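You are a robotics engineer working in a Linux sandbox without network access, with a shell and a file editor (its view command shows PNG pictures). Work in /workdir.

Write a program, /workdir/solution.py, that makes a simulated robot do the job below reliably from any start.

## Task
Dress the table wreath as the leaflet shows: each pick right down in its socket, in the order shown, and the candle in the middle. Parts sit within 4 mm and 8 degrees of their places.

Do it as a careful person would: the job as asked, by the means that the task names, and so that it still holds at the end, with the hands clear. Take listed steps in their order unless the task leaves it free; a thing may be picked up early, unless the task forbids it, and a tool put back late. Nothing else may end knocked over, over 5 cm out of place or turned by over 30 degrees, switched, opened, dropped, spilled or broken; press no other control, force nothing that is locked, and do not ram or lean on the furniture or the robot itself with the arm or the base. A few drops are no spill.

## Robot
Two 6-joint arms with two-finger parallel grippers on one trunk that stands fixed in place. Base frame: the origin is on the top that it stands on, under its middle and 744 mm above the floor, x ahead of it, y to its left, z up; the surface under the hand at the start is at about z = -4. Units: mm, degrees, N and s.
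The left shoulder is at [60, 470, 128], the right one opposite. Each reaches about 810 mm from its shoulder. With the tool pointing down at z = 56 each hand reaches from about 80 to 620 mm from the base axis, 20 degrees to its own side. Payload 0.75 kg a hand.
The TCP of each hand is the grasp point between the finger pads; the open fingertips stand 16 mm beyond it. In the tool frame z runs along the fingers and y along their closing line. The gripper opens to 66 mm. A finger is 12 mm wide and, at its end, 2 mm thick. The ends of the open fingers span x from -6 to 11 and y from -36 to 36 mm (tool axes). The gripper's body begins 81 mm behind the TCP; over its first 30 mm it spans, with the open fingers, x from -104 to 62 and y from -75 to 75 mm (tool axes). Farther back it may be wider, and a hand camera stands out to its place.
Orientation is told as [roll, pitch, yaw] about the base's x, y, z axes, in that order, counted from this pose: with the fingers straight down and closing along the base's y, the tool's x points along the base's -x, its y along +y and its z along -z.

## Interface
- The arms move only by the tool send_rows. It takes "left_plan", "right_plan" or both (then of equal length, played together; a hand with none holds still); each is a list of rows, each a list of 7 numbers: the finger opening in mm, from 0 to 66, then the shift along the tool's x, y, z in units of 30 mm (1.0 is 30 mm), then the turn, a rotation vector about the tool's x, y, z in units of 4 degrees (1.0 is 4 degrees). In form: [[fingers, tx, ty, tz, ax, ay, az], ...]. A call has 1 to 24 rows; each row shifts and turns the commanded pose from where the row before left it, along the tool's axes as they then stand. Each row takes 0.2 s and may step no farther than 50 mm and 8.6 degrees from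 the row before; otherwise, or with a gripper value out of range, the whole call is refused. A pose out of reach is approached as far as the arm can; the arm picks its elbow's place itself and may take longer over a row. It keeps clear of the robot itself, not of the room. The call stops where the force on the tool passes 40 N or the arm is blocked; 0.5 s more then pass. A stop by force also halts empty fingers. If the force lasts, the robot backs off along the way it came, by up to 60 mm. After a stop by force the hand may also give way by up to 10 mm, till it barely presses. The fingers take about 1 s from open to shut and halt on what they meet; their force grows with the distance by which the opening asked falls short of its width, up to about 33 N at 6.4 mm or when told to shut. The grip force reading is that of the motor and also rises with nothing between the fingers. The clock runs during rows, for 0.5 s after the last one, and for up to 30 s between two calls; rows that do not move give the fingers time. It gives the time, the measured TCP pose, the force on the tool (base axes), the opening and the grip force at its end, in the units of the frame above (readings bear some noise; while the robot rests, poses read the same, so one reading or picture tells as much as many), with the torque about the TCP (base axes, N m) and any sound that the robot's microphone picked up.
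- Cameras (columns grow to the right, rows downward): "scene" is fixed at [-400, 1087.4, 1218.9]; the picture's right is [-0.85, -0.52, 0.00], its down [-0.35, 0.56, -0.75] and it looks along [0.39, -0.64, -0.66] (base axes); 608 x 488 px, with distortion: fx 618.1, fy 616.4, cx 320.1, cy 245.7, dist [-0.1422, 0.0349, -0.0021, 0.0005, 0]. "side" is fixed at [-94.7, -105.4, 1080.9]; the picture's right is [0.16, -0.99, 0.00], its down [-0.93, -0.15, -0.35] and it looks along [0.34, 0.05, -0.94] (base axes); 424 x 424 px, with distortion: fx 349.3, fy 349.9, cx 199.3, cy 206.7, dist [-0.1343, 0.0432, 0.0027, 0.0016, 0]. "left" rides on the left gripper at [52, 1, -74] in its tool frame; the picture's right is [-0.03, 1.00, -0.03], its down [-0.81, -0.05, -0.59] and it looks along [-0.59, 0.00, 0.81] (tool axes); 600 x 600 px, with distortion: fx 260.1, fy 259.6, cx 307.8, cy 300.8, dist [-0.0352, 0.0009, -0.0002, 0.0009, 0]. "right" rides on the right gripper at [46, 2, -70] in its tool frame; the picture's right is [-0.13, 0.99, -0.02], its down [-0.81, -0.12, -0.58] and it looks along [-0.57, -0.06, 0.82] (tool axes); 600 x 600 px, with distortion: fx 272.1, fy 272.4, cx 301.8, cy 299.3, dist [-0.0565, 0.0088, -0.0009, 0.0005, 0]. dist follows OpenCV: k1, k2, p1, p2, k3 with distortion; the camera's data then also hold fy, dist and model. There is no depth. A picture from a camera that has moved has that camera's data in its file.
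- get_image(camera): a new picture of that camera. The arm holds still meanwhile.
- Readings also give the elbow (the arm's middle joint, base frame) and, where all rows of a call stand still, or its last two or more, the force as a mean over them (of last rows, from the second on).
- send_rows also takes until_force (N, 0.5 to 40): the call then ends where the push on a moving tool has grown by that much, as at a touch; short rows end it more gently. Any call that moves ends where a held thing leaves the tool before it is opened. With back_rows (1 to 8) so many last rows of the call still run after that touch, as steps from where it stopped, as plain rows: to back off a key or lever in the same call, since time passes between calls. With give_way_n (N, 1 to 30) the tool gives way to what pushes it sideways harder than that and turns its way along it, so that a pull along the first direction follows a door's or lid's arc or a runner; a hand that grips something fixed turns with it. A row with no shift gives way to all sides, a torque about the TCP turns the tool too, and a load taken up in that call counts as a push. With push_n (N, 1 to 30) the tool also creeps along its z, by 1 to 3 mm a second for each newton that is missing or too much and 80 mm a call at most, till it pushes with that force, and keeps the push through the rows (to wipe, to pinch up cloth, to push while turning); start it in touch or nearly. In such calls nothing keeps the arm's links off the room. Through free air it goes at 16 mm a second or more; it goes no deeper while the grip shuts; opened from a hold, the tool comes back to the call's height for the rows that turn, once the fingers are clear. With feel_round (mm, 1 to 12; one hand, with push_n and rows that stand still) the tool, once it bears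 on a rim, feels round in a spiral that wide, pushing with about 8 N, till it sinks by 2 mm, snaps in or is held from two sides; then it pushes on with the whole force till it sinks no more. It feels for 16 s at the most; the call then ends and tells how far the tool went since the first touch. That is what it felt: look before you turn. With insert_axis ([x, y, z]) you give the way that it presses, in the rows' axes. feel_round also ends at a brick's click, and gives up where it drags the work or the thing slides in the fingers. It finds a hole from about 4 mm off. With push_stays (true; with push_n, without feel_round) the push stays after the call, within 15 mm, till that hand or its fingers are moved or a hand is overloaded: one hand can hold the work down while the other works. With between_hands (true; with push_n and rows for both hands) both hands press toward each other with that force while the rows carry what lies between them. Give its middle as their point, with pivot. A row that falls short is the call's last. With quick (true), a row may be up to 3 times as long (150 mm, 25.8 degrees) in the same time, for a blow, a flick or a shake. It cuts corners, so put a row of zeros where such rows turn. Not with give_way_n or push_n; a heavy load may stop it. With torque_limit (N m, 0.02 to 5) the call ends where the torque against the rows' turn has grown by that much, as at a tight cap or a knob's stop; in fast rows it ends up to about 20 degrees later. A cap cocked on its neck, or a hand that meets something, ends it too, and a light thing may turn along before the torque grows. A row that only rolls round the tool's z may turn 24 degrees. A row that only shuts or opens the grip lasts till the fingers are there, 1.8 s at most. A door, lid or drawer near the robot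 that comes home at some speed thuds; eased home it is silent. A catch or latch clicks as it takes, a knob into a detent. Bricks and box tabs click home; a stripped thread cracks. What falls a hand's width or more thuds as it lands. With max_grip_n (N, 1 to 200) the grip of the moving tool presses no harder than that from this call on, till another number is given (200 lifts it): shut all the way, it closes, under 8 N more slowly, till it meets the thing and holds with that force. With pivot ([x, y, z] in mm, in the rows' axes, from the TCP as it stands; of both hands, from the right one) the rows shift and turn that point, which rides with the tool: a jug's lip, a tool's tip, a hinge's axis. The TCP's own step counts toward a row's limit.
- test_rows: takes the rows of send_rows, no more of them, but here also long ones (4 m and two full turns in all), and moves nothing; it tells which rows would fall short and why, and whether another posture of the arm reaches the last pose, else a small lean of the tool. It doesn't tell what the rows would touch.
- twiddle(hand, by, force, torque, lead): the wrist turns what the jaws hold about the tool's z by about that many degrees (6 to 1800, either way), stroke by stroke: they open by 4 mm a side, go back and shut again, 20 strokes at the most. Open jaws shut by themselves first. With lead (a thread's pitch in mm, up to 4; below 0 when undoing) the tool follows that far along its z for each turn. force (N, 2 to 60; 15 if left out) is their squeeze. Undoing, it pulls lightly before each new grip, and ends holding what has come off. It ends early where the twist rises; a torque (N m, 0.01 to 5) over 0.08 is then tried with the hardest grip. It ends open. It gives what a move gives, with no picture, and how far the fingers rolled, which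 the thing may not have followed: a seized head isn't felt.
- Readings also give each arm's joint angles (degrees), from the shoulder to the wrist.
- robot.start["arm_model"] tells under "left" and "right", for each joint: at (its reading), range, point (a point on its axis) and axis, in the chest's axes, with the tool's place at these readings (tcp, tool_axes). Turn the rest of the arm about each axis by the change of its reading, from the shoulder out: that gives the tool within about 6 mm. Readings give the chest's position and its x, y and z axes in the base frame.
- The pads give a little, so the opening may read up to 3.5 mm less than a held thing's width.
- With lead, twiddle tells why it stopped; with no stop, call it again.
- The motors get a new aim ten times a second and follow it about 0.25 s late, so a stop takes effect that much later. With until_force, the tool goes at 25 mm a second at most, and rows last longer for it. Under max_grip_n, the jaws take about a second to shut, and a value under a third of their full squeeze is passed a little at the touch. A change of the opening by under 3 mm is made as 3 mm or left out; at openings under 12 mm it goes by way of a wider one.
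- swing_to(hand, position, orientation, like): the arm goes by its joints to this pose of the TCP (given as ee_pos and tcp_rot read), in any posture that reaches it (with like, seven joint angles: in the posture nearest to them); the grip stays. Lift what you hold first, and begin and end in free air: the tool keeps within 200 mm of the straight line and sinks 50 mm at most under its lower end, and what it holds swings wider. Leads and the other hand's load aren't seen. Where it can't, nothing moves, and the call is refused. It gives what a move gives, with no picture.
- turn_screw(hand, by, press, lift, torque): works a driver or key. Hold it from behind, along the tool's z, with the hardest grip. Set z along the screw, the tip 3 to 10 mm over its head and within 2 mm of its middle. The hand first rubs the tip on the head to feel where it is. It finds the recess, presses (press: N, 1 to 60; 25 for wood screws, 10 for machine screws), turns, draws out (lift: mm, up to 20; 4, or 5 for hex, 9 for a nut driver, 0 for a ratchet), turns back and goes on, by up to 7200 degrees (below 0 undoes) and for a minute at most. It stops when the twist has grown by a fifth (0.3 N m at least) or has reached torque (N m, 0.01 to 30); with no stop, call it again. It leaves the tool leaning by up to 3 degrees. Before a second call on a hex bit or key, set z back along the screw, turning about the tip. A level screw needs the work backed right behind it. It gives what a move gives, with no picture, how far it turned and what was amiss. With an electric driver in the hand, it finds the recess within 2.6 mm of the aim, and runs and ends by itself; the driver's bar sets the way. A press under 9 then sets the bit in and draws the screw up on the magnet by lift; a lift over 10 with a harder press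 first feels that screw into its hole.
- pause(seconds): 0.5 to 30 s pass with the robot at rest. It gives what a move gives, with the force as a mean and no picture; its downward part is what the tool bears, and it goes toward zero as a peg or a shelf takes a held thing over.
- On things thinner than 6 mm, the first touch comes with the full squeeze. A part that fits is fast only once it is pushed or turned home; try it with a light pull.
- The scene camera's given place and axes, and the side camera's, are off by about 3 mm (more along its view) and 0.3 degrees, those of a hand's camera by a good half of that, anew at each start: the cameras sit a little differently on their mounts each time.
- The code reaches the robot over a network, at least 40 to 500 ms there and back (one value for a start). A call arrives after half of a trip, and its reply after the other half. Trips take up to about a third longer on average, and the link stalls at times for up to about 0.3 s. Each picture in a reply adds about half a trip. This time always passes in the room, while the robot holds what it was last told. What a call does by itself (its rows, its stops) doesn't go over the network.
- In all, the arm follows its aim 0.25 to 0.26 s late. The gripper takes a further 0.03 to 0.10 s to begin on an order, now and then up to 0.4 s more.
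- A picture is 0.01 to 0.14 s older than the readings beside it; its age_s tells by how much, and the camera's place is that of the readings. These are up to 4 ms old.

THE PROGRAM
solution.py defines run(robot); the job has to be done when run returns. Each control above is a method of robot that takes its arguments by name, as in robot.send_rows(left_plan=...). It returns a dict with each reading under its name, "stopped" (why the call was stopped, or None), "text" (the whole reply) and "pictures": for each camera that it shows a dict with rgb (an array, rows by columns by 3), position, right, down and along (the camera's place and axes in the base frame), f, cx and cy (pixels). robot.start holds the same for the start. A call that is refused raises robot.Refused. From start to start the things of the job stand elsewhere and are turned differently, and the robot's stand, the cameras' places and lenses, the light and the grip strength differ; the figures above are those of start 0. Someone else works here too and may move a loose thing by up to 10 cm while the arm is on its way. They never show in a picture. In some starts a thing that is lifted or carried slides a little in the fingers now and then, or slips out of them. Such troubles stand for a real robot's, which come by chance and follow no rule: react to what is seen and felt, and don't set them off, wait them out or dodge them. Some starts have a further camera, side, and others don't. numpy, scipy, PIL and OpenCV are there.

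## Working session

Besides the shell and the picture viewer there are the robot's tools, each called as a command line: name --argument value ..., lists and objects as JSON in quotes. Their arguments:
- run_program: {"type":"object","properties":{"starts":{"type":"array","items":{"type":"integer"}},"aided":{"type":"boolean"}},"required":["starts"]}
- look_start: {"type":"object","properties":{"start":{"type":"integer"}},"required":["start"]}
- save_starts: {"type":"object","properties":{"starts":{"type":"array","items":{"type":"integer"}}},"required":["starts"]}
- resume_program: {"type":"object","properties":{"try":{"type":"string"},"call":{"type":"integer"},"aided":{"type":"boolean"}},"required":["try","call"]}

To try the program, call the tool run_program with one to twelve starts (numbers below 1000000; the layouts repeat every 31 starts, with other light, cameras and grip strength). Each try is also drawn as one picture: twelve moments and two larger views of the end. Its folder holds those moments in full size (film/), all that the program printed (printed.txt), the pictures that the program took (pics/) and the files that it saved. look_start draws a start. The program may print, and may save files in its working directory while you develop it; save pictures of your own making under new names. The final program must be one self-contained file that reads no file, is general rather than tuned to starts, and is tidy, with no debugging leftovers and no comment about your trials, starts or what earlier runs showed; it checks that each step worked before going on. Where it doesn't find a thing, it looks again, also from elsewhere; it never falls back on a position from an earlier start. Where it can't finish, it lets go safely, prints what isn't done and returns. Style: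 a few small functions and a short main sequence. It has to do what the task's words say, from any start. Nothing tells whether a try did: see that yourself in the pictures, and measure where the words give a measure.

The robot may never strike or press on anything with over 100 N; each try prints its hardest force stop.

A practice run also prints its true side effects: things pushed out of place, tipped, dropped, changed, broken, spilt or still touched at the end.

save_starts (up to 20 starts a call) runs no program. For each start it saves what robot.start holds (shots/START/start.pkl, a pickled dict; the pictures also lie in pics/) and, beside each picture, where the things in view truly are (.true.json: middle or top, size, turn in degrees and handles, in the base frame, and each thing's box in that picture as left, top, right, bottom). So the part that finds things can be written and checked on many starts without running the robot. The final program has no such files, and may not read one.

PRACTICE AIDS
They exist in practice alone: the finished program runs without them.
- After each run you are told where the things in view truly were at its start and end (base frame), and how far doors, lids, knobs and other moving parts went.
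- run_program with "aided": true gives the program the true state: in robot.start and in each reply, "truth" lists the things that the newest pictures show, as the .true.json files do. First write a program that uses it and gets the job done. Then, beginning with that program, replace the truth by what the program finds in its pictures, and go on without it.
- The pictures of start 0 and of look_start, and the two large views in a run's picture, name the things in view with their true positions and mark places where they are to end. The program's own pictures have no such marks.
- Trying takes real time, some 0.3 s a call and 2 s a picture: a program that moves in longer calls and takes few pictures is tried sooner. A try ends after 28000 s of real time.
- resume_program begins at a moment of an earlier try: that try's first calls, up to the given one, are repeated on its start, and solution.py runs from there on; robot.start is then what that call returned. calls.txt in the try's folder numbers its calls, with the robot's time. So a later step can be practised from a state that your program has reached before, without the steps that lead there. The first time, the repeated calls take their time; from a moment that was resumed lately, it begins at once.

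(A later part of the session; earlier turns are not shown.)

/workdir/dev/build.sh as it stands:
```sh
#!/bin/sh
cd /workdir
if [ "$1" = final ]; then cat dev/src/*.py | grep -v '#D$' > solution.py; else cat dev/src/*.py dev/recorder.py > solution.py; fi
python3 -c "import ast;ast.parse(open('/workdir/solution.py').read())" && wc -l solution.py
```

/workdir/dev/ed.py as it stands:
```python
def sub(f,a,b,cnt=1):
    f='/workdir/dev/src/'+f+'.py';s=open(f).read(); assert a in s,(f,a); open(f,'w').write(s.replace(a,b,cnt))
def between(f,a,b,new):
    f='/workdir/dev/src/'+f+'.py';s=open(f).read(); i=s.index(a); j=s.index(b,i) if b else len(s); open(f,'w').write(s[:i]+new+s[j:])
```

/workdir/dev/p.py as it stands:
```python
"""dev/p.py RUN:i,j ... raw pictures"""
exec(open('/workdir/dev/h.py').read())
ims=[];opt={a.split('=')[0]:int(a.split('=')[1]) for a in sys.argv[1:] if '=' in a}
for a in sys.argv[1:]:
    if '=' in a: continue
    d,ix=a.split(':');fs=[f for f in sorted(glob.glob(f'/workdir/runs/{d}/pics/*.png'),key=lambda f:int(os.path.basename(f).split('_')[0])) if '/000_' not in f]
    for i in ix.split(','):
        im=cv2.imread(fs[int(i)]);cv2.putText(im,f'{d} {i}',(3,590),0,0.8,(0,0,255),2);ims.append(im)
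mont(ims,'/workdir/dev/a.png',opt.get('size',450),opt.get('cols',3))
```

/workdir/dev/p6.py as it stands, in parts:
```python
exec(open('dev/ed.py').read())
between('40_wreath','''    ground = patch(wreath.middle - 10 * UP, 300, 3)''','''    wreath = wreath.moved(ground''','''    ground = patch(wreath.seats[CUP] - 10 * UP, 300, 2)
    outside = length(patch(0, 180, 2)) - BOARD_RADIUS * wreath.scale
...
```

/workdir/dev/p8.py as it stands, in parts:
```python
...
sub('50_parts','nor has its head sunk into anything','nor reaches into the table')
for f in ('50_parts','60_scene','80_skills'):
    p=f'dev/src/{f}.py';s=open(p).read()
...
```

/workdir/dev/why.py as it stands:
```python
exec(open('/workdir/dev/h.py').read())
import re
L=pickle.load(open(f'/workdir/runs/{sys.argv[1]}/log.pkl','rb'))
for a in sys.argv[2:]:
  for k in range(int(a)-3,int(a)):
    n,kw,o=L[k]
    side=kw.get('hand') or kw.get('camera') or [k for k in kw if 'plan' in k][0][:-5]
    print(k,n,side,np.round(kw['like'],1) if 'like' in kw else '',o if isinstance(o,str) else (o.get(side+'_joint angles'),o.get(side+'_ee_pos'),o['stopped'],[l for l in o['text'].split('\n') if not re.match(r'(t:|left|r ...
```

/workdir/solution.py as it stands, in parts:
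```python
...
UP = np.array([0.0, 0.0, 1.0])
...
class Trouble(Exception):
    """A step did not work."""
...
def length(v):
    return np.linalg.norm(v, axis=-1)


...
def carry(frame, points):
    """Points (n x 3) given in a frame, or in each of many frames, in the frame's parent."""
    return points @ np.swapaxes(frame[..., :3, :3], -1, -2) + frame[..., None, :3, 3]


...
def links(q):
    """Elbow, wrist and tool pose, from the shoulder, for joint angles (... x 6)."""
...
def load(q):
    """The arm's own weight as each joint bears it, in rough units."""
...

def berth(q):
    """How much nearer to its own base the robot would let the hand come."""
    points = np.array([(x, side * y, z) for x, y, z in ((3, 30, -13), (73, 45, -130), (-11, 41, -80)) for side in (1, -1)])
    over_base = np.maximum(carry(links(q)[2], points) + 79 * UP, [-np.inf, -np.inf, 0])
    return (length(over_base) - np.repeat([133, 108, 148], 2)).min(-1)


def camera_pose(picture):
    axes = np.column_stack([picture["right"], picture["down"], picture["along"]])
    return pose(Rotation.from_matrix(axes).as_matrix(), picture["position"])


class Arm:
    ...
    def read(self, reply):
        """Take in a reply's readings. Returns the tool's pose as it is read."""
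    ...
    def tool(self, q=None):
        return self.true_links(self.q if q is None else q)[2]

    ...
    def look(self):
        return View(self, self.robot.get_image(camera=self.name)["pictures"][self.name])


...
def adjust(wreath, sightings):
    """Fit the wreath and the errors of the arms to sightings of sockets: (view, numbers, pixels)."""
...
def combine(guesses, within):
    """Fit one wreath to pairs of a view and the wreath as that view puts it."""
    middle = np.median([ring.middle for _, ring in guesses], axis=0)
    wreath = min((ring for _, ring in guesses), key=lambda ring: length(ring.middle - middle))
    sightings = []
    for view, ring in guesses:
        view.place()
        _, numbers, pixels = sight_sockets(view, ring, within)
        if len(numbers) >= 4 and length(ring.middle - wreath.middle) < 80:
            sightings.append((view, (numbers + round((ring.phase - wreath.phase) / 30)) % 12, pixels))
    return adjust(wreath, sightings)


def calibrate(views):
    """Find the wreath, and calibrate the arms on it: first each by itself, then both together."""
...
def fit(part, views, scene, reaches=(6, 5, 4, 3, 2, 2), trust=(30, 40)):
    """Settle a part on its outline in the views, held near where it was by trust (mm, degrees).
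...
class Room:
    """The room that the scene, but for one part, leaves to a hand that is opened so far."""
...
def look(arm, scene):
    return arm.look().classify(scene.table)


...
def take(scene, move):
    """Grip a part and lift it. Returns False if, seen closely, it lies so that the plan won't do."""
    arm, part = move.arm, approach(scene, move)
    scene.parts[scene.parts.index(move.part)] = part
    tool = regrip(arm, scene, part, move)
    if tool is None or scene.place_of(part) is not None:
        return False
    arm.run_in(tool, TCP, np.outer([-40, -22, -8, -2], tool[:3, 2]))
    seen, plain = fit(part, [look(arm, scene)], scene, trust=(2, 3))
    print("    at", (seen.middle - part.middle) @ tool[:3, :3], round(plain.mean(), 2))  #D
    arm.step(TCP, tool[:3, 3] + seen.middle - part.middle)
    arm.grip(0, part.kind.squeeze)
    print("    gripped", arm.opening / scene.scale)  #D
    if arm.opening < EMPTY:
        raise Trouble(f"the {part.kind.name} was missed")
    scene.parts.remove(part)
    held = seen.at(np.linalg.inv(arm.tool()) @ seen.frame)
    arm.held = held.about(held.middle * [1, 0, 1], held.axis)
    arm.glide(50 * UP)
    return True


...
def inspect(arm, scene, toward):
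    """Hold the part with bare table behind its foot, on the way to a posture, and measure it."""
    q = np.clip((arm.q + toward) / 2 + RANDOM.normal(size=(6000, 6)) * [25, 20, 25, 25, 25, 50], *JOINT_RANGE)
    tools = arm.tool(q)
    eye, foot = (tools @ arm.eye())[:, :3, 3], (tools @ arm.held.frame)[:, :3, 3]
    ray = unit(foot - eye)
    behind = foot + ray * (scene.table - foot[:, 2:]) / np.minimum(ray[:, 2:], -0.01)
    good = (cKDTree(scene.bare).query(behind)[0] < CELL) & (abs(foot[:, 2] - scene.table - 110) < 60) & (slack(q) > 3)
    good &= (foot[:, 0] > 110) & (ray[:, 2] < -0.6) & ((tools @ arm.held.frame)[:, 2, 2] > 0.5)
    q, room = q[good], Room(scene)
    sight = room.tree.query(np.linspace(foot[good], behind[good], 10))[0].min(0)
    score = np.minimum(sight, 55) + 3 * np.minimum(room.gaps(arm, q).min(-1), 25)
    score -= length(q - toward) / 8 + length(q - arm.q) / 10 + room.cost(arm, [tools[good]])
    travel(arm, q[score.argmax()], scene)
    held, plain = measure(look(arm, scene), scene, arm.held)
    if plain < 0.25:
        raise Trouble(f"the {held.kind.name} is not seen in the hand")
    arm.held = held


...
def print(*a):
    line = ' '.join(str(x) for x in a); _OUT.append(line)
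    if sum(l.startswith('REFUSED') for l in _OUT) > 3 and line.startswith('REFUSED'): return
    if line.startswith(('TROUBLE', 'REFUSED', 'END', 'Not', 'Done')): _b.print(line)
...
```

run_program --starts '[209,207,215,216,212,200,202,196]'

```text
start 209: the program ran to its end; ended at 2202 s after 1152 calls; force stops 0; side effects: none; picture: runs/027_start209/film.png
truly, at the start (base frame, mm): straw wreath middle [353.0, -5.0, 18.0], turned -95.0 degrees; pumpkin pick middle [67.0, 286.0, 26.0], turned -173.0 degrees; pine cone pick middle [239.0, -313.0, 38.0], turned -48.0 degrees; gourd pick middle [520.0, 255.0, 31.0], turned -48.0 degrees; heather pick middle [413.0, -200.0, 6.0], turned -3.0 degrees; pumpkin pick middle [442.0, 186.0, 29.0], turned 12.0 degrees; pine cone pick middle [162.0, -243.0, 38.0], turned -116.0 degrees; gourd pick middle [449.0, 262.0, 31.0], turned 34.0 degrees; heather pick middle [511.0, 177.0, 43.0], turned -176.0 degrees; pumpkin pick middle [383.0, -333.0, 26.0], turned -53.0 degrees; pine cone pick middle [169.0, -319.0, 38.0], turned 32.0 degrees; gourd pick middle [151.0, 134.0, 27.0], turned -63.0 degrees; heather pick middle [235.0, -235.0, 43.0], turned -5.0 degrees; pillar candle middle [192.0, -389.0, 32.0], turned 133.0 degrees; pick holder middle [236.0, -275.0, 7.0], turned -85.0 degrees; pick holder middle [446.0, 224.0, 7.0], turned -96.0 degrees
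truly, at the end (base frame, mm): straw wreath middle [353.0, -5.0, 18.0], turned -95.0 degrees; pumpkin pick middle [267.0, 54.0, 45.0], turned -103.0 degrees; pine cone pick middle [412.0, 80.0, 53.0], turned -57.0 degrees; gourd pick middle [260.0, -50.0, 46.0], turned 40.0 degrees; heather pick middle [456.0, -14.0, 58.0], turned -9.0 degrees; pumpkin pick middle [447.0, 39.0, 45.0], turned 138.0 degrees; pine cone pick middle [250.0, 3.0, 53.0], turned 21.0 degrees; gourd pick middle [362.0, 98.0, 46.0], turned 39.0 degrees; heather pick middle [309.0, 89.0, 58.0], turned -179.0 degrees; pumpkin pick middle [345.0, -109.0, 45.0], turned -13.0 degrees; pine cone pick middle [398.0, -100.0, 53.0], turned 150.0 degrees; gourd pick middle [439.0, -65.0, 46.0], turned -82.0 degrees; heather pick middle [294.0, -91.0, 58.0], turned 1.0 degrees; pillar candle middle [353.0, -5.0, 51.0], turned -27.0 degrees; pick holder middle [236.0, -275.0, 7.0], turned -85.0 degrees; pick holder middle [445.0, 224.0, 7.0], turned -96.0 degrees
TROUBLE dropping pumpkin
TROUBLE 181 dropped on purpose
TROUBLE dropping pine cone
TROUBLE 504 dropped on purpose
TROUBLE dropping pine cone
TROUBLE 645 dropped on purpose
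Done: the wreath is dressed.

start 207: the program ran to its end; ended at 1932 s after 1216 calls; force stops 0; side effects: none; picture: runs/027_start207/film.png
truly, at the start (base frame, mm): straw wreath middle [332.0, -11.0, 19.0], turned -99.0 degrees; pumpkin pick middle [192.0, -298.0, 28.0], turned -2.0 degrees; pine cone pick middle [297.0, -326.0, 38.0], turned -173.0 degrees; gourd pick middle [348.0, 195.0, 33.0], turned 178.0 degrees; heather pick middle [457.0, -229.0, 46.0], turned 30.0 degrees; pumpkin pick middle [271.0, 196.0, 32.0], turned 162.0 degrees; pine cone pick middle [454.0, -310.0, 40.0], turned -146.0 degrees; gourd pick middle [293.0, 355.0, 29.0], turned 35.0 degrees; heather pick middle [424.0, 196.0, 46.0], turned -171.0 degrees; pumpkin pick middle [349.0, 276.0, 32.0], turned -172.0 degrees; pine cone pick middle [517.0, 259.0, 11.0], turned -9.0 degrees; gourd pick middle [378.0, -310.0, 33.0], turned 125.0 degrees; heather pick middle [380.0, -231.0, 46.0], turned -10.0 degrees; pillar candle middle [104.0, -341.0, 35.0], turned 146.0 degrees; pick holder middle [348.0, 236.0, 8.0], turned -91.0 degrees; pick holder middle [378.0, -269.0, 8.0], turned -90.0 degrees
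truly, at the end (base frame, mm): straw wreath middle [332.0, -11.0, 19.0], turned -99.0 degrees; pumpkin pick middle [436.0, 30.0, 48.0], turned -110.0 degrees; pine cone pick middle [222.0, 5.0, 57.0], turned -149.0 degrees; gourd pick middle [227.0, -52.0, 50.0], turned 125.0 degrees; heather pick middle [290.0, 94.0, 63.0], turned 68.0 degrees; pumpkin pick middle [314.0, -121.0, 48.0], turned 5.0 degrees; pine cone pick middle [372.0, -115.0, 57.0], turned 121.0 degrees; gourd pick middle [348.0, 101.0, 50.0], turned -16.0 degrees; heather pick middle [261.0, -98.0, 63.0], turned 122.0 degrees; pumpkin pick middle [245.0, 59.0, 48.0], turned 154.0 degrees; pine cone pick middle [402.0, 76.0, 57.0], turned 60.0 degrees; gourd pick middle [419.0, -81.0, 50.0], turned -21.0 degrees; heather pick middle [443.0, -28.0, 63.0], turned -102.0 degrees; pillar candle middle [332.0, -12.0, 55.0], turned -20.0 degrees; pick holder middle [378.0, -270.0, 8.0], turned -90.0 degrees; pick holder middle [348.0, 236.0, 8.0], turned -91.0 degrees
TROUBLE dropping pumpkin
TROUBLE 95 dropped on purpose
TROUBLE dropping pumpkin
TROUBLE 191 dropped on purpose
TROUBLE 367 the pumpkin sits badly in the hand
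TROUBLE dropping gourd
TROUBLE 651 dropped on purpose
Done: the wreath is dressed.

start 215: the program ran to its end; ended at 1840 s after 1211 calls; force stops 0; side effects: none; picture: runs/027_start215/film.png
truly, at the start (base frame, mm): straw wreath middle [300.0, -45.0, 22.0], turned -107.0 degrees; pumpkin pick middle [60.0, 201.0, 29.0], turned -41.0 degrees; pine cone pick middle [101.0, -302.0, 41.0], turned 70.0 degrees; gourd pick middle [169.0, -317.0, 34.0], turned -35.0 degrees; heather pick middle [445.0, -247.0, 9.0], turned -13.0 degrees; pumpkin pick middle [329.0, 201.0, 33.0], turned -45.0 degrees; pine cone pick middle [116.0, -228.0, 41.0], turned 167.0 degrees; gourd pick middle [350.0, 273.0, 34.0], turned -18.0 degrees; heather pick middle [485.0, 149.0, 9.0], turned 120.0 degrees; pumpkin pick middle [298.0, -339.0, 29.0], turned -124.0 degrees; pine cone pick middle [261.0, 221.0, 41.0], turned 41.0 degrees; gourd pick middle [418.0, 252.0, 34.0], turned 162.0 degrees; heather pick middle [184.0, -241.0, 47.0], turned -22.0 degrees; pillar candle middle [239.0, -444.0, 36.0], turned -175.0 degrees; pick holder middle [340.0, 237.0, 11.0], turned -107.0 degrees; pick holder middle [177.0, -280.0, 11.0], turned -102.0 degrees
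truly, at the end (base frame, mm): straw wreath middle [300.0, -45.0, 22.0], turned -107.0 degrees; pumpkin pick middle [401.0, -22.0, 48.0], turned 45.0 degrees; pine cone pick middle [323.0, -145.0, 56.0], turned -119.0 degrees; gourd pick middle [371.0, -120.0, 50.0], turned -108.0 degrees; heather pick middle [398.0, -73.0, 62.0], turned 154.0 degrees; pumpkin pick middle [229.0, 31.0, 48.0], turned -38.0 degrees; pine cone pick middle [376.0, 26.0, 56.0], turned -37.0 degrees; gourd pick middle [330.0, 54.0, 50.0], turned -31.0 degrees; heather pick middle [277.0, 56.0, 62.0], turned -62.0 degrees; pumpkin pick middle [270.0, -144.0, 48.0], turned -111.0 degrees; pine cone pick middle [202.0, -15.0, 56.0], turned -102.0 degrees; gourd pick middle [199.0, -69.0, 50.0], turned 6.0 degrees; heather pick middle [224.0, -117.0, 62.0], turned -36.0 degrees; pillar candle middle [299.0, -45.0, 55.0], turned 65.0 degrees; pick holder middle [177.0, -281.0, 11.0], turned -102.0 degrees; pick holder middle [339.0, 237.0, 11.0], turned -107.0 degrees
TROUBLE dropping candle
TROUBLE 251 dropped on purpose
TROUBLE dropping pine cone
TROUBLE 615 dropped on purpose
TROUBLE dropping pine cone
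TROUBLE 746 dropped on purpose
TROUBLE 993 stopped in row 6 (left hand): the held thing left the tool; the commanded pose is now the measured one
Done: the wreath is dressed.

start 216: the program ran to its end; ended at 2149 s after 1318 calls; force stops 0; side effects: none; picture: runs/027_start216/film.png
truly, at the start (base frame, mm): straw wreath middle [271.0, -55.0, 23.0], turned -108.0 degrees; pumpkin pick middle [191.0, -500.0, 31.0], turned -164.0 degrees; pine cone pick middle [88.0, -271.0, 15.0], turned -129.0 degrees; gourd pick middle [337.0, -367.0, 36.0], turned 10.0 degrees; heather pick middle [357.0, -292.0, 48.0], turned 32.0 degrees; pumpkin pick middle [343.0, 259.0, 35.0], turned 15.0 degrees; pine cone pick middle [187.0, 220.0, 43.0], turned -8.0 degrees; gourd pick middle [78.0, -91.0, 32.0], turned -14.0 degrees; heather pick middle [397.0, 148.0, 11.0], turned 163.0 degrees; pumpkin pick middle [255.0, 203.0, 35.0], turned 165.0 degrees; pine cone pick middle [274.0, 276.0, 43.0], turned -86.0 degrees; gourd pick middle [268.0, -350.0, 36.0], turned -71.0 degrees; heather pick middle [289.0, -275.0, 48.0], turned -24.0 degrees; pillar candle middle [379.0, 370.0, 38.0], turned -110.0 degrees; leaflet middle [590.0, -14.0, 133.0], turned -106.0 degrees; pick holder middle [265.0, 240.0, 12.0], turned -104.0 degrees
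truly, at the end (base frame, mm): straw wreath middle [271.0, -55.0, 23.0], turned -108.0 degrees; pumpkin pick middle [238.0, -153.0, 50.0], turned -77.0 degrees; pine cone pick middle [293.0, -157.0, 58.0], turned -157.0 degrees; gourd pick middle [305.0, 45.0, 51.0], turned 19.0 degrees; heather pick middle [193.0, -122.0, 64.0], turned 49.0 degrees; pumpkin pick middle [373.0, -34.0, 50.0], turned 45.0 degrees; pine cone pick middle [172.0, -21.0, 58.0], turned -52.0 degrees; gourd pick middle [341.0, -132.0, 51.0], turned -79.0 degrees; heather pick middle [251.0, 49.0, 64.0], turned -90.0 degrees; pumpkin pick middle [202.0, 23.0, 50.0], turned -142.0 degrees; pine cone pick middle [349.0, 15.0, 58.0], turned 20.0 degrees; gourd pick middle [169.0, -76.0, 51.0], turned -70.0 degrees; heather pick middle [370.0, -88.0, 64.0], turned -46.0 degrees; pillar candle middle [272.0, -55.0, 56.0], turned 156.0 degrees; pick holder middle [277.0, -313.0, 12.0], turned -104.0 degrees; pick holder middle [264.0, 240.0, 12.0], turned -104.0 degrees
TROUBLE dropping pumpkin
TROUBLE 217 dropped on purpose
TROUBLE dropping gourd
TROUBLE 429 dropped on purpose
TROUBLE dropping pine cone
TROUBLE 753 dropped on purpose
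Done: the wreath is dressed.

start 212: the program ran to its end; ended at 1874 s after 1313 calls; force stops 0; side effects: none; picture: runs/027_start212/film.png
truly, at the start (base frame, mm): straw wreath middle [328.0, -96.0, 23.0], turned -101.0 degrees; pumpkin pick middle [202.0, -394.0, 31.0], turned 176.0 degrees; pine cone pick middle [425.0, -446.0, 43.0], turned 96.0 degrees; gourd pick middle [354.0, -432.0, 36.0], turned 166.0 degrees; heather pick middle [439.0, -368.0, 49.0], turned 19.0 degrees; pumpkin pick middle [359.0, 132.0, 35.0], turned -154.0 degrees; pine cone pick middle [371.0, 207.0, 43.0], turned -99.0 degrees; gourd pick middle [411.0, 323.0, 32.0], turned -86.0 degrees; heather pick middle [518.0, 187.0, 11.0], turned -6.0 degrees; pumpkin pick middle [287.0, 143.0, 35.0], turned 27.0 degrees; pine cone pick middle [551.0, 268.0, 15.0], turned -79.0 degrees; gourd pick middle [283.0, -419.0, 36.0], turned -19.0 degrees; heather pick middle [370.0, -355.0, 49.0], turned -21.0 degrees; pillar candle middle [91.0, -273.0, 38.0], turned 16.0 degrees; pick holder middle [361.0, -394.0, 12.0], turned -101.0 degrees; pick holder middle [365.0, 169.0, 12.0], turned -100.0 degrees
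truly, at the end (base frame, mm): straw wreath middle [328.0, -96.0, 23.0], turned -101.0 degrees; pumpkin pick middle [308.0, -200.0, 50.0], turned 34.0 degrees; pine cone pick middle [362.0, -195.0, 58.0], turned -7.0 degrees; gourd pick middle [408.0, -165.0, 52.0], turned 121.0 degrees; heather pick middle [432.0, -116.0, 64.0], turned -114.0 degrees; pumpkin pick middle [249.0, -27.0, 50.0], turned 67.0 degrees; pine cone pick middle [398.0, -15.0, 58.0], turned -154.0 degrees; gourd pick middle [347.0, 8.0, 52.0], turned -128.0 degrees; heather pick middle [293.0, 4.0, 64.0], turned -56.0 degrees; pumpkin pick middle [428.0, -61.0, 50.0], turned -3.0 degrees; pine cone pick middle [224.0, -77.0, 58.0], turned -22.0 degrees; gourd pick middle [228.0, -131.0, 52.0], turned -10.0 degrees; heather pick middle [260.0, -176.0, 64.0], turned 12.0 degrees; pillar candle middle [327.0, -97.0, 57.0], turned -140.0 degrees; pick holder middle [361.0, -394.0, 12.0], turned -100.0 degrees; pick holder middle [365.0, 169.0, 12.0], turned -100.0 degrees
TROUBLE dropping pumpkin
TROUBLE 159 dropped on purpose
TROUBLE dropping pumpkin
TROUBLE 255 dropped on purpose
TROUBLE 417 the pumpkin sits badly in the hand
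TROUBLE dropping heather
TROUBLE 897 dropped on purpose
Done: the wreath is dressed.

start 200: the program ran to its end; ended at 2132 s after 1405 calls; force stops 0; side effects: none; picture: runs/027_start200/film.png
truly, at the start (base frame, mm): straw wreath middle [326.0, 1.0, 20.0], turned -81.0 degrees; pumpkin pick middle [264.0, 374.0, 29.0], turned -1.0 degrees; pine cone pick middle [142.0, -257.0, 12.0], turned -164.0 degrees; gourd pick middle [266.0, -294.0, 34.0], turned -116.0 degrees; heather pick middle [400.0, -220.0, 7.0], turned 4.0 degrees; pumpkin pick middle [353.0, 208.0, 33.0], turned -155.0 degrees; pine cone pick middle [367.0, 289.0, 41.0], turned 75.0 degrees; gourd pick middle [104.0, -66.0, 30.0], turned 101.0 degrees; heather pick middle [491.0, 215.0, 7.0], turned 3.0 degrees; pumpkin pick middle [364.0, -403.0, 29.0], turned -70.0 degrees; pine cone pick middle [443.0, 275.0, 41.0], turned 28.0 degrees; gourd pick middle [118.0, 173.0, 30.0], turned -73.0 degrees; heather pick middle [281.0, -216.0, 48.0], turned -19.0 degrees; pillar candle middle [222.0, -382.0, 36.0], turned -156.0 degrees; leaflet middle [599.0, -32.0, 118.0], turned -98.0 degrees; pick holder middle [360.0, 248.0, 9.0], turned -100.0 degrees
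truly, at the end (base frame, mm): straw wreath middle [326.0, 1.0, 20.0], turned -81.0 degrees; pumpkin pick middle [413.0, 73.0, 49.0], turned 27.0 degrees; pine cone pick middle [399.0, -86.0, 58.0], turned -180.0 degrees; gourd pick middle [431.0, -39.0, 51.0], turned -138.0 degrees; heather pick middle [438.0, 19.0, 64.0], turned -20.0 degrees; pumpkin pick middle [220.0, 41.0, 49.0], turned 42.0 degrees; pine cone pick middle [214.0, -19.0, 58.0], turned -1.0 degrees; gourd pick middle [239.0, -71.0, 51.0], turned -164.0 degrees; heather pick middle [288.0, -104.0, 64.0], turned -53.0 degrees; pumpkin pick middle [344.0, -110.0, 49.0], turned 143.0 degrees; pine cone pick middle [366.0, 105.0, 58.0], turned 5.0 degrees; gourd pick middle [307.0, 112.0, 51.0], turned -83.0 degrees; heather pick middle [254.0, 90.0, 64.0], turned -46.0 degrees; pillar candle middle [326.0, 0.0, 56.0], turned -180.0 degrees; pick holder middle [265.0, -256.0, 9.0], turned -98.0 degrees; pick holder middle [360.0, 248.0, 9.0], turned -100.0 degrees
TROUBLE dropping pumpkin
TROUBLE 96 dropped on purpose
TROUBLE dropping gourd
TROUBLE 493 dropped on purpose
TROUBLE 652 the gourd is not where it was
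TROUBLE dropping pine cone
TROUBLE 791 dropped on purpose
TROUBLE 1079 stopped in row 7 (right hand): the held thing left the tool; the commanded pose is now the measured one
Done: the wreath is dressed.

start 202: the program ran to its end; ended at 2012 s after 1300 calls; force stops 0; side effects: none; picture: runs/027_start202/film.png
truly, at the start (base frame, mm): straw wreath middle [354.0, 3.0, 20.0], turned -91.0 degrees; pumpkin pick middle [280.0, -399.0, 28.0], turned 158.0 degrees; pine cone pick middle [99.0, -101.0, 12.0], turned -41.0 degrees; gourd pick middle [266.0, -273.0, 33.0], turned -138.0 degrees; heather pick middle [470.0, -254.0, 8.0], turned 85.0 degrees; pumpkin pick middle [358.0, 301.0, 32.0], turned 111.0 degrees; pine cone pick middle [367.0, 227.0, 40.0], turned -89.0 degrees; gourd pick middle [427.0, 310.0, 33.0], turned -4.0 degrees; heather pick middle [497.0, 209.0, 8.0], turned 169.0 degrees; pumpkin pick middle [411.0, -371.0, 28.0], turned 178.0 degrees; pine cone pick middle [213.0, -185.0, 40.0], turned 179.0 degrees; gourd pick middle [297.0, 219.0, 33.0], turned 175.0 degrees; heather pick middle [280.0, -198.0, 45.0], turned -22.0 degrees; pillar candle middle [304.0, 370.0, 34.0], turned 38.0 degrees; pick holder middle [274.0, -237.0, 10.0], turned -102.0 degrees; pick holder middle [362.0, 264.0, 10.0], turned -83.0 degrees
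truly, at the end (base frame, mm): straw wreath middle [354.0, 3.0, 20.0], turned -91.0 degrees; pumpkin pick middle [443.0, 53.0, 46.0], turned 33.0 degrees; pine cone pick middle [405.0, -87.0, 55.0], turned 138.0 degrees; gourd pick middle [442.0, -49.0, 48.0], turned 179.0 degrees; heather pick middle [302.0, 93.0, 60.0], turned -164.0 degrees; pumpkin pick middle [265.0, 57.0, 47.0], turned 136.0 degrees; pine cone pick middle [406.0, 92.0, 55.0], turned 112.0 degrees; gourd pick middle [264.0, -47.0, 48.0], turned -17.0 degrees; heather pick middle [456.0, 3.0, 60.0], turned 13.0 degrees; pumpkin pick middle [353.0, -100.0, 46.0], turned 111.0 degrees; pine cone pick middle [251.0, 5.0, 55.0], turned -38.0 degrees; gourd pick middle [356.0, 105.0, 48.0], turned 7.0 degrees; heather pick middle [301.0, -84.0, 60.0], turned -5.0 degrees; pillar candle middle [354.0, 4.0, 53.0], turned 156.0 degrees; pick holder middle [273.0, -237.0, 10.0], turned -102.0 degrees; pick holder middle [362.0, 260.0, 10.0], turned -82.0 degrees
TROUBLE dropping pumpkin
TROUBLE 96 dropped on purpose
TROUBLE dropping pumpkin
TROUBLE 192 dropped on purpose
TROUBLE 408 a move was refused (it found no way there; nothing moved)
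TROUBLE 500 the arm fell short
TROUBLE dropping candle
TROUBLE 649 dropped on purpose
Done: the wreath is dressed.

start 196: the program ran to its end; ended at 1907 s after 1317 calls; force stops 0; side effects: none; picture: runs/027_start196/film.png
truly, at the start (base frame, mm): straw wreath middle [247.0, 49.0, 18.0], turned -89.0 degrees; pumpkin pick middle [174.0, -174.0, 29.0], turned -78.0 degrees; pine cone pick middle [19.0, -306.0, 10.0], turned 62.0 degrees; gourd pick middle [318.0, 238.0, 30.0], turned -87.0 degrees; heather pick middle [379.0, -256.0, 6.0], turned 157.0 degrees; pumpkin pick middle [301.0, -267.0, 29.0], turned -127.0 degrees; pine cone pick middle [232.0, -257.0, 37.0], turned -175.0 degrees; gourd pick middle [340.0, 308.0, 30.0], turned 119.0 degrees; heather pick middle [382.0, 215.0, 42.0], turned 172.0 degrees; pumpkin pick middle [406.0, 287.0, 29.0], turned -159.0 degrees; pine cone pick middle [274.0, 329.0, 37.0], turned -148.0 degrees; gourd pick middle [266.0, -443.0, 27.0], turned -94.0 degrees; heather pick middle [243.0, -181.0, 42.0], turned -4.0 degrees; pillar candle middle [103.0, 258.0, 32.0], turned -125.0 degrees; pick holder middle [237.0, -220.0, 7.0], turned -98.0 degrees; leaflet middle [569.0, -29.0, 121.0], turned -95.0 degrees
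truly, at the end (base frame, mm): straw wreath middle [247.0, 49.0, 18.0], turned -89.0 degrees; pumpkin pick middle [249.0, -53.0, 44.0], turned -59.0 degrees; pine cone pick middle [299.0, -38.0, 52.0], turned -165.0 degrees; gourd pick middle [245.0, 150.0, 45.0], turned -98.0 degrees; heather pick middle [198.0, -40.0, 57.0], turned -139.0 degrees; pumpkin pick middle [158.0, 98.0, 44.0], turned -137.0 degrees; pine cone pick middle [144.0, 47.0, 52.0], turned -77.0 degrees; gourd pick middle [335.0, 1.0, 45.0], turned 37.0 degrees; heather pick middle [195.0, 135.0, 57.0], turned 117.0 degrees; pumpkin pick middle [334.0, 102.0, 44.0], turned -48.0 degrees; pine cone pick middle [295.0, 138.0, 52.0], turned 123.0 degrees; gourd pick middle [160.0, -4.0, 45.0], turned -106.0 degrees; heather pick middle [347.0, 50.0, 57.0], turned 72.0 degrees; pillar candle middle [246.0, 50.0, 50.0], turned -178.0 degrees; pick holder middle [328.0, 273.0, 7.0], turned -108.0 degrees; pick holder middle [237.0, -220.0, 7.0], turned -98.0 degrees
TROUBLE 232 the candle is not where it was
TROUBLE dropping gourd
TROUBLE 374 dropped on purpose
TROUBLE dropping pine cone
TROUBLE 710 dropped on purpose
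TROUBLE dropping pine cone
TROUBLE 842 dropped on purpose
Done: the wreath is dressed.
```

```bash
cd /workdir && sh dev/build.sh; for a in "215 993" "200 1079" "202 408" "202 500" "207 367" "212 417"; do set -- $a; echo == $a; grep -v -E "step \[|found|Trouble|white" runs/027_start$1/out.txt | grep -B7 "TROUBLE $2" | cut -c1-150; done; grep wick runs/027_*/out.txt; python dev/why.py 027_start202 408 500 | cut -c1-420; python dev/why.py 027_start215 993 | cut -c1-200;  python dev/why.py 027_start200 1079 | cut -c1-200; grep -c RETRY runs/027_*/out.txt
```

```text
1305 solution.py
== 215 993
      held [-1.1 -0.2  4.8] [42.3 -1.  62.6] moved [ 3.4  1.  -2.2] 0.47 pic191
    left [-1.2 -0.4 -0.1] [-0.  0.  1.] 0.57 
  costs [[14.6]]
MOVE heather left -> 7 lean 54 cost 15 call 975
    close [-0.3  1.1  5.1] [0.8 0.5 0.3] 0.67 
    at [ 1.4 -0.4  1.7] 0.71
    gripped 33.53529860336694
TROUBLE 993 stopped in row 6 (left hand): the held thing left the tool; the commanded pose is now the measured one
== 200 1079
      held [ 1.6  0.3 -2. ] [41.2  0.5 66.3] moved [-0.   0.  -0.4] 0.55 pic215
    left [-0.3 -0.  -0.3] [-0. -0.  1.] 0.65 
  costs [[999.0, 999.0], [999.0, 999.0]]
MOVE heather right -> None lean 56 cost 87 call 1063
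    close [ 0.5 -1.  -1.6] [ 0.1 -1.   0.2] 0.66 
    at [ 0.6 -0.6  0.2] 0.53
    gripped 42.030066495496065
TROUBLE 1079 stopped in row 7 (right hand): the held thing left the tool; the commanded pose is now the measured one
== 202 408
== 202 500
    close [-1.1 -1.5 -1.4] [-0.8  0.4  0.4] 0.76 
  costs [[999.0]]
MOVE pumpkin left -> None lean 75 cost 80 call 482
      route 15 2.0 7.8
    close [-1.  -0.7 -2.5] [-0.8  0.4  0.4] 0.8 
    at [-0.5 -0.4  1.5] 0.78
    gripped 38.025034169498355
TROUBLE 500 the arm fell short
== 207 367
      held [-1.5  0.4  7.6] [24.1  0.2 45.7] moved [-2.  -0.4  1.4] 0.63 pic84
    left [ 0.6  0.2 -1. ] [-0. -0.  1.] 0.74 
  costs [[999.0]]
MOVE pumpkin right -> None lean 125 cost 63 call 350
    close [-0.1 -0.4 -0.3] [ 0.2 -0.6 -0.7] 0.71 
    at [-1.5  0.   1.4] 0.75
    gripped 42.0159301389953
TROUBLE 367 the pumpkin sits badly in the hand
== 212 417
      held [-0.6  0.2  1.8] [23.1 -0.3 38. ] moved [ 0.4  0.1 -0.2] 0.71 pic91
    left [-0.7 -0.1 -0.5] [ 0. -0.  1.] 0.8 
  costs [[999.0]]
MOVE pumpkin right -> None lean 125 cost 69 call 400
    close [ 0.2 -0.4 -0.7] [ 0.1 -0.6 -0.8] 0.78 
    at [-0.9  0.2  0.9] 0.77
    gripped 43.57653582527388
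TROUBLE 417 the pumpkin sits badly in the hand
runs/027_start202/out.txt:    wick 1.0
405 swing_to left [  68.8   20.1    0.   114.8   58.4   57.4 -140.8] ([68.6, 20.0, 0.0, 114.6, 57.8, 57.7, -140.6], [67.7, 59.6, 39.7], None, [])
406 swing_to left [  70.4   21.6    0.   114.9   60.1   55.6 -141.9] ([70.1, 21.6, 0.0, 114.8, 59.5, 55.8, -141.7], [58.1, 55.5, 28.7], None, [])
407 swing_to left [  71.    22.4    0.   113.8   60.2   55.4 -141.2] it found no way there; nothing moved
497 swing_to left [ 78.9  13.9   0.  122.6  56.4  32.2  54.2] ([78.7, 13.9, 0.0, 123.3, 56.1, 32.6, 54.5], [51.6, 56.5, 20.2], None, [])
498 send_rows left  ([78.8, 14.0, 0.0, 123.2, 56.5, 32.5, 53.8], [51.0, 55.4, 20.2], None, [])
499 send_rows left  ([78.8, 14.0, 0.0, 123.2, 56.5, 32.5, 53.9], [51.0, 55.4, 20.2], None, [])
990 swing_to left [25.1 45.4  0.  62.2 26.5 76.1 44. ] ([24.9, 45.7, 0.0, 62.2, 26.2, 76.4, 44.0], [507.3, 167.8, 22.2], None, [])
991 send_rows left  ([25.0, 45.8, 0.0, 62.5, 26.2, 76.0, 44.0], [506.9, 167.4, 20.6], None, [])
992 send_rows left  ([25.0, 43.9, 0.0, 60.3, 25.7, 79.8, 45.9], [506.8, 167.7, 48.6], 'stopped in row 6 (left hand): the held thing left the tool; the commanded pose is now the measured one', ['stoppe
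1076 swing_to right [  19.7   31.9    0.    90.9   27.5   78.5 -139.6] ([19.5, 32.1, 0.0, 90.7, 27.1, 78.8, -139.4], [407.6, -252.2, 20.2], None, [])
1077 send_rows right  ([19.5, 32.2, 0.0, 91.0, 27.4, 78.3, -139.5], [406.9, -251.3, 18.2], None, [])
1078 send_rows right  ([19.6, 29.0, 0.0, 89.1, 26.8, 82.6, -136.9], [408.9, -251.5, 52.5], 'stopped in row 7 (right hand): the held thing left the tool; the commanded pose is now the measured one', ['
runs/027_start196/out.txt:4
runs/027_start200/out.txt:4
runs/027_start202/out.txt:3
runs/027_start207/out.txt:2
runs/027_start209/out.txt:2
runs/027_start212/out.txt:5
runs/027_start215/out.txt:2
runs/027_start216/out.txt:9
```

```bash
cd /workdir && python dev/p.py 027_start215:193,194,195 027_start200:217,218,219 size=450 cols=3
```

```text
(no output)
```

View /workdir/dev/a.png

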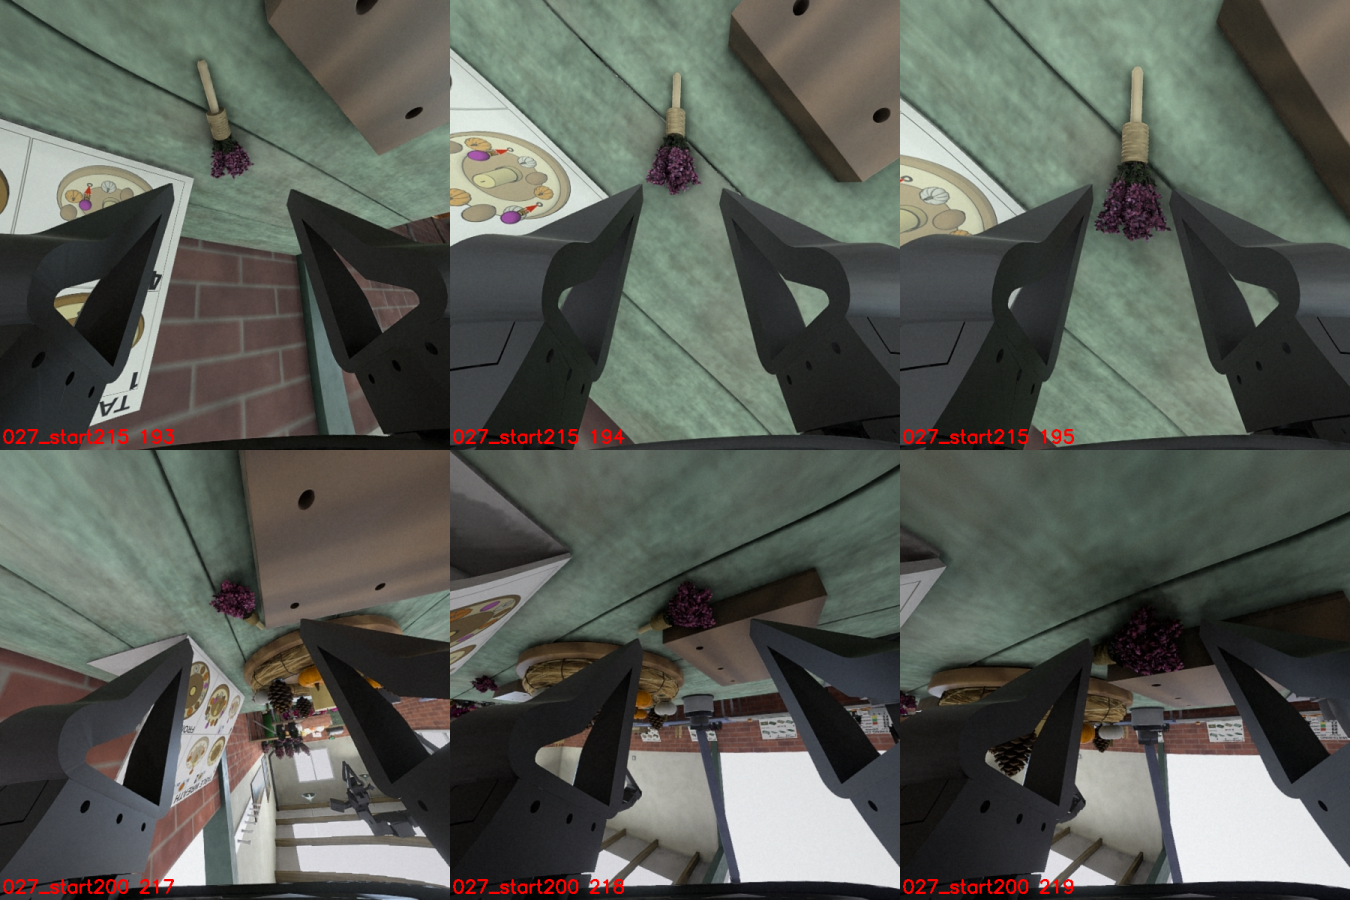

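```bash
cd /workdir && python - <<'E'
import pickle,glob,numpy as np
T={}
for f in sorted(glob.glob('runs/01[4-9]_*/log.pkl')):
    L=pickle.load(open(f,'rb'))
    tr=[t for n,kw,o in L[-70:] if n=='get_image' for t in o.get('truth',[])]
    if not tr or 'Done' not in open(f[:-7]+'out.txt').read(): continue
    print(f[5:-8],{k:max([t['tilt'] for t in tr if k in t['name']]) for k in ('pump','cone','gourd','heath','candle')})
E
cat > /tmp/e.py <<'E'
exec(open('/workdir/dev/ed.py').read())
between('20_arm','def berth','def camera_pose','''def berth(q):
    """How much nearer to its own base the robot would let the hand come."""
    corners = np.array([(3, 30, -13), (73, 45, -130), (-11, 41, -80)])
    from_base = carry(links(q)[2], np.vstack([corners, corners * [1, -1, 1]])) + 79 * UP
    return (length(np.maximum(from_base, [-np.inf, -np.inf, 0])) - [133, 108, 148] * 2).min(-1)


''')
sub('40_wreath','''    return adjust(wreath, sightings)


def calibrate''','''    if len(sightings) < 2:
        raise Trouble("the sockets are not seen")
    return adjust(wreath, sightings)


def calibrate''')
sub('80_skills','''    q, room = q[good], Room(scene)
''','''    if not good.any():
        raise Trouble("there is no bare table to hold the part over")
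    q, room = q[good], Room(scene)
''')
sub('80_skills','''    seen, plain = fit(part, [look(arm, scene)], scene, trust=(2, 3))
    print("    at", (seen.middle - part.middle) @ tool[:3, :3], round(plain.mean(), 2))  #D
''','''    seen = fit(part, [look(arm, scene)], scene, trust=(2, 3))[0]
    print("    at", (seen.middle - part.middle) @ tool[:3, :3])  #D
''')
E
python /tmp/e.py; sh dev/build.sh final; awk 'length>120{print FILENAME": "FNR": "length}' solution.py; python -m pyflakes solution.py 2>&1 | head; grep -n -E "print|#D|REC|GL\b" solution.py; sed -n '/^# -* handling/,$p' solution.py
```

```text
018_start32 {'pump': 0, 'cone': 0, 'gourd': 0, 'heath': 2, 'candle': 0}
018_start36 {'pump': 2, 'cone': 2, 'gourd': 0, 'heath': 3, 'candle': 0}
018_start38 {'pump': 0, 'cone': 0, 'gourd': 2, 'heath': 3, 'candle': 0}
019_start15 {'pump': 0, 'cone': 3, 'gourd': 0, 'heath': 3, 'candle': 0}
019_start27 {'pump': 0, 'cone': 3, 'gourd': 0, 'heath': 3, 'candle': 0}
019_start31 {'pump': 3, 'cone': 4, 'gourd': 0, 'heath': 2, 'candle': 0}
019_start34 {'pump': 3, 'cone': 2, 'gourd': 0, 'heath': 2, 'candle': 0}
019_start4 {'pump': 0, 'cone': 2, 'gourd': 0, 'heath': 2, 'candle': 0}
019_start43 {'pump': 3, 'cone': 3, 'gourd': 3, 'heath': 3, 'candle': 0}
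019_start8 {'pump': 0, 'cone': 2, 'gourd': 0, 'heath': 3, 'candle': 0}
1242 solution.py
python3.13: No module named pyflakes
1239:            print(f"Trouble: {trouble}.")
1242:    print(f"Not done: {undone}." if undone else "Done: the wreath is dressed.")
# ---------------------------------------------------------------- handling

def look(arm, scene):
    return arm.look().classify(scene.table)


def side_look(arm, scene, part, direction):
    """A close picture of a part from well aside of a direction."""
    heading, lean, back = grid(SPINS, [0, 15, 30], [90, 130, 180]).T
    tools = along_tool(leaning(part.middle, heading, lean), -back[:, None])
    apart = angle_between((tools @ arm.eye())[:, :3, 3] - part.middle, direction)
    cost = Room(scene).cost(arm, [tools, shifted(tools, -20 * UP)])
    travel(arm, arm.joints(tools[np.argmin(cost + abs(apart - 50) / 5 + back / 40)]), scene)
    arm.grip(OPEN)
    return look(arm, scene)


def approach(scene, move):
    """Look closely at a part from two sides, ending just short of it. Returns the part as it is then seen."""
    arm, part, before = move.arm, move.part, along_tool(move.part.frame @ move.grip, -60)
    fallen = part.kind is CANDLE and part.axis[2] < 0.5
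    aside = side_look(arm, scene, part, part.axis if fallen else (before @ arm.eye())[:3, 3] - part.middle)
    arm.grip(move.opening)
    travel(arm, arm.joints(before), scene)
    part, plain = recognise(part, [aside, look(arm, scene)], scene)
    if plain < 0.4:
        raise Trouble(f"the {part.kind.name} is not where it was")
    return wick_up(part, aside) if fallen else part


def regrip(arm, scene, part, move):
    """The best tool pose for taking a part as it is now seen, near the one that was planned."""
    planned = move.part.frame @ move.grip
    tools = leaving_poses(part.frame, move.grip, FINE_SPINS)
    change = np.degrees(Rotation.from_matrix(tools[:, :3, :3] @ planned[:3, :3].T).magnitude())
    cost = Room(scene, move.opening, but=part).taking_cost(arm, tools) + change / 10
    return tools[cost.argmin()] if cost.min() < EASY + 2 * move.cost and change[cost.argmin()] < 35 else None


def take(scene, move):
    """Grip a part and lift it. Returns False if, seen closely, it lies so that the plan won't do."""
    arm, part = move.arm, approach(scene, move)
    scene.parts[scene.parts.index(move.part)] = part
    tool = regrip(arm, scene, part, move)
    if tool is None or scene.place_of(part) is not None:
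        return False
    arm.run_in(tool, TCP, np.outer([-40, -22, -8, -2], tool[:3, 2]))
    seen = fit(part, [look(arm, scene)], scene, trust=(2, 3))[0]
    arm.step(TCP, tool[:3, 3] + seen.middle - part.middle)
    arm.grip(0, part.kind.squeeze)
    if arm.opening < EMPTY:
        raise Trouble(f"the {part.kind.name} was missed")
    scene.parts.remove(part)
    held = seen.at(np.linalg.inv(arm.tool()) @ seen.frame)
    arm.held = held.about(held.middle * [1, 0, 1], held.axis)
    arm.glide(50 * UP)
    return True


def refine(view, scene, starts):
    """The best fit of the held part from these starts, in the tool frame, and how plain it is."""
    part, plain = max((fit(start, [view], scene, (4, 3, 2, 1.5, 1.2, 1.2), (1.5, 6)) for start in starts),
                      key=lambda result: (result[1] - 0.25).sum())
    return part.at(np.linalg.inv(view.tool) @ part.frame), plain.mean()


def measure(view, scene, held):
    """How a part now sits in the hand, where it may have swung or slid down, and how plain that is."""
    results = []
    for slide in (0, 9, 18):
        part = held.at(view.tool @ shifted(held.frame, -slide * held.axis))
        rough = fit(part, [view], scene, (8, 6, 4, 3), (3, 2))[0]
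        axis, = likely_axes(rough, [view], unit(rough.axis + RANDOM.uniform(-0.44, 0.44, (1500, 3))), 1)
        results.append(refine(view, scene, [part, rough.about(rough.middle, axis)]))
    return max(results, key=lambda result: result[1] + 0.12 * (result is results[0]))


def has_slid(view, scene, doubt):
    held = view.arm.held
    now, plain = refine(view, scene, [held.at(view.tool @ held.frame)])
    return plain < doubt or length(now.middle - held.middle) > 2 or length(now.foot - held.foot) > 6


def inspect(arm, scene, toward):
    """Hold the part with bare table behind its foot, on the way to a posture, and measure it."""
    q = np.clip((arm.q + toward) / 2 + RANDOM.normal(size=(6000, 6)) * [25, 20, 25, 25, 25, 50], *JOINT_RANGE)
    tools = arm.tool(q)
    eye, foot = (tools @ arm.eye())[:, :3, 3], (tools @ arm.held.frame)[:, :3, 3]
    ray = unit(foot - eye)
    behind = foot + ray * (scene.table - foot[:, 2:]) / np.minimum(ray[:, 2:], -0.01)
    good = (cKDTree(scene.bare).query(behind)[0] < CELL) & (abs(foot[:, 2] - scene.table - 110) < 60) & (slack(q) > 3)
    good &= (foot[:, 0] > 110) & (ray[:, 2] < -0.6) & ((tools @ arm.held.frame)[:, 2, 2] > 0.5)
    if not good.any():
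        raise Trouble("there is no bare table to hold the part over")
    q, room = q[good], Room(scene)
    sight = room.tree.query(np.linspace(foot[good], behind[good], 10))[0].min(0)
    score = np.minimum(sight, 55) + 3 * np.minimum(room.gaps(arm, q).min(-1), 25)
    score -= length(q - toward) / 8 + length(q - arm.q) / 10 + room.cost(arm, [tools[good]])
    travel(arm, q[score.argmax()], scene)
    held, plain = measure(look(arm, scene), scene, arm.held)
    if plain < 0.25:
        raise Trouble(f"the {held.kind.name} is not seen in the hand")
    arm.held = held


def leaving_pose(arm, scene, frames):
    """The best tool pose for leaving the held part in one of these frames."""
    tools = leaving_poses(frames, np.linalg.inv(arm.held.frame), FINE_SPINS).reshape(-1, 4, 4)
    cost = Room(scene, np.mean(arm.held.openings())).taking_cost(arm, tools)
    cost += toppling(arm.held, tools @ arm.held.frame)
    if cost.min() >= NEVER:
        raise Trouble(f"the {arm.held.kind.name} sits badly in the hand")
    return tools[cost.argmin()]


def lower(arm, point, goal, depths):
    """Take a point on the hand down past a goal by these steps, until it is held up. Returns the depth reached."""
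    for depth in depths:
        off = arm.step(point, goal - depth * UP, free=False)
        if off[2] > 2.5:
            arm.step(point, goal - depth * UP + off, free=False)  # stop pressing
            break
    return depth - off[2]


def insert(arm, scene, place):
    """Put the foot of the held part into its socket or the cup. Where it lands on the rim, look and aim again."""
    low = 0
    for attempt, doubt in enumerate(np.linspace(0.3, 0.1, 8)):
        inspect(arm, scene, arm.joints(leaving_pose(arm, scene, release_frames(scene, [place]))))
        goal = release_frames(scene, [place])
        tool, depth = leaving_pose(arm, scene, goal), scene.wreath.mouths[place, 2] - goal[0, 2, 3]
        travel(arm, arm.joints(shifted(tool, (depth + 36) * UP)), scene)
        arm.run_in(tool, arm.held.foot, np.outer(depth + np.array([28, 22, 17]), UP))
        view = look(arm, scene)
        scene.wreath = follow(scene.wreath, view, 15)
        if has_slid(view, scene, doubt):
            continue
        mouth = scene.wreath.mouths[place]
        mouth = mouth + (mouth - view.eye) * low / (view.eye - mouth)[2] + 0.3 * attempt * level(137.0 * attempt)
        for height in (13, 9.5, 6.5, 4.5, 3.5, 2.5):
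            if length(arm.step(arm.held.foot, mouth + height * UP)[:2]) < 0.5 and height < 5:
                break
        reached = lower(arm, arm.held.foot, mouth, np.linspace(0, depth, 8))
        if reached > 8 and not has_slid(look(arm, scene), scene, doubt):
            return
        if reached < 5:
            low = np.clip(low + reached - 0.5, -4, 4)
        arm.glide((reached + 30) * UP)
    raise Trouble(f"the {arm.held.kind.name} does not go in")


def let_go(arm, scene, part):
    """Open the hand, draw it back and note where the part has come to rest. Returns it, and how plain that is."""
    arm.grip(np.mean(part.openings()))
    arm.glide(-55 * arm.tool()[:3, 2])
    seen, plain = fit(part, [look(arm, scene)], scene, trust=(2, 6))
    scene.parts.append(seen)
    return seen, plain.mean()


def lay_down(arm, scene, frames):
    """Leave the held part on the table, in one of these frames."""
    tool = leaving_pose(arm, scene, frames)
    travel(arm, arm.joints(shifted(tool, 45 * UP)), scene)
    arm.run_in(tool, TCP, np.outer([25, 12, 6], UP))
    lower(arm, TCP, tool[:3, 3], [-3, 0])
    let_go(arm, scene, arm.held.at(tool @ arm.held.frame))


def put_in(arm, scene, place):
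    """Leave the held part in a socket or the cup, and check that it sits there."""
    insert(arm, scene, place)
    part, plain = let_go(arm, scene, arm.held.at(pose(np.eye(3), scene.wreath.seats[place])))
    if plain < 0.3 or scene.place_of(part) != place:
        raise Trouble(f"the {part.kind.name} is not right down in its place")


# ---------------------------------------------------------------- the job

def park(arm, scene):
    if abs(arm.q - REST).max() > 5:
        travel(arm, REST, scene)


def withdraw(arm, scene):
    """Lay down what the hand still holds, open it and bring it clear."""
    if arm.held and arm.opening > EMPTY:
        with suppress(Trouble):
            arm.glide(25 * UP)
        lay_down(arm, scene, resting_frames(scene, arm.held, 40))
    elif arm.held or arm.tool()[2, 3] < scene.table + 120:
        arm.grip(arm.fingers or min(arm.opening + 12, OPEN))
        with suppress(Trouble):
            arm.glide(-30 * arm.tool()[:3, 2])
    park(arm, scene)


def dress(arms, scene):
    """Put the parts in their places, in the leaflet's order."""
    for _ in range(30):
        if not scene.missing():
            break
        move = plan(arms, scene, scene.missing()[0])
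        for arm in arms:
            if arm is not move.arm:
                park(arm, scene)
        if take(scene, move):
            lay_down(move.arm, scene, move.rests) if move.place is None else put_in(move.arm, scene, move.place)


def run(robot):
    arms, scene = [Arm(robot, name) for name in ("left", "right")], None
    undone = "the table could not be looked over"
    for rounds_left in range(24, 0, -1):
        try:
            for arm in arms:
                withdraw(arm, scene) if scene else arm.sweep(REST)
            scene = survey(arms, scene)
            undone = ", ".join(f"{len(scene.empty(kind))} x {kind.name}" for kind in scene.missing())
            if not undone or rounds_left < 4:
                break
            dress(arms, scene)
        except Trouble as trouble:
            print(f"Trouble: {trouble}.")
            for arm in arms:
                arm.shunned = np.vstack([arm.shunned, arm.q])
    print(f"Not done: {undone}." if undone else "Done: the wreath is dressed.")
```

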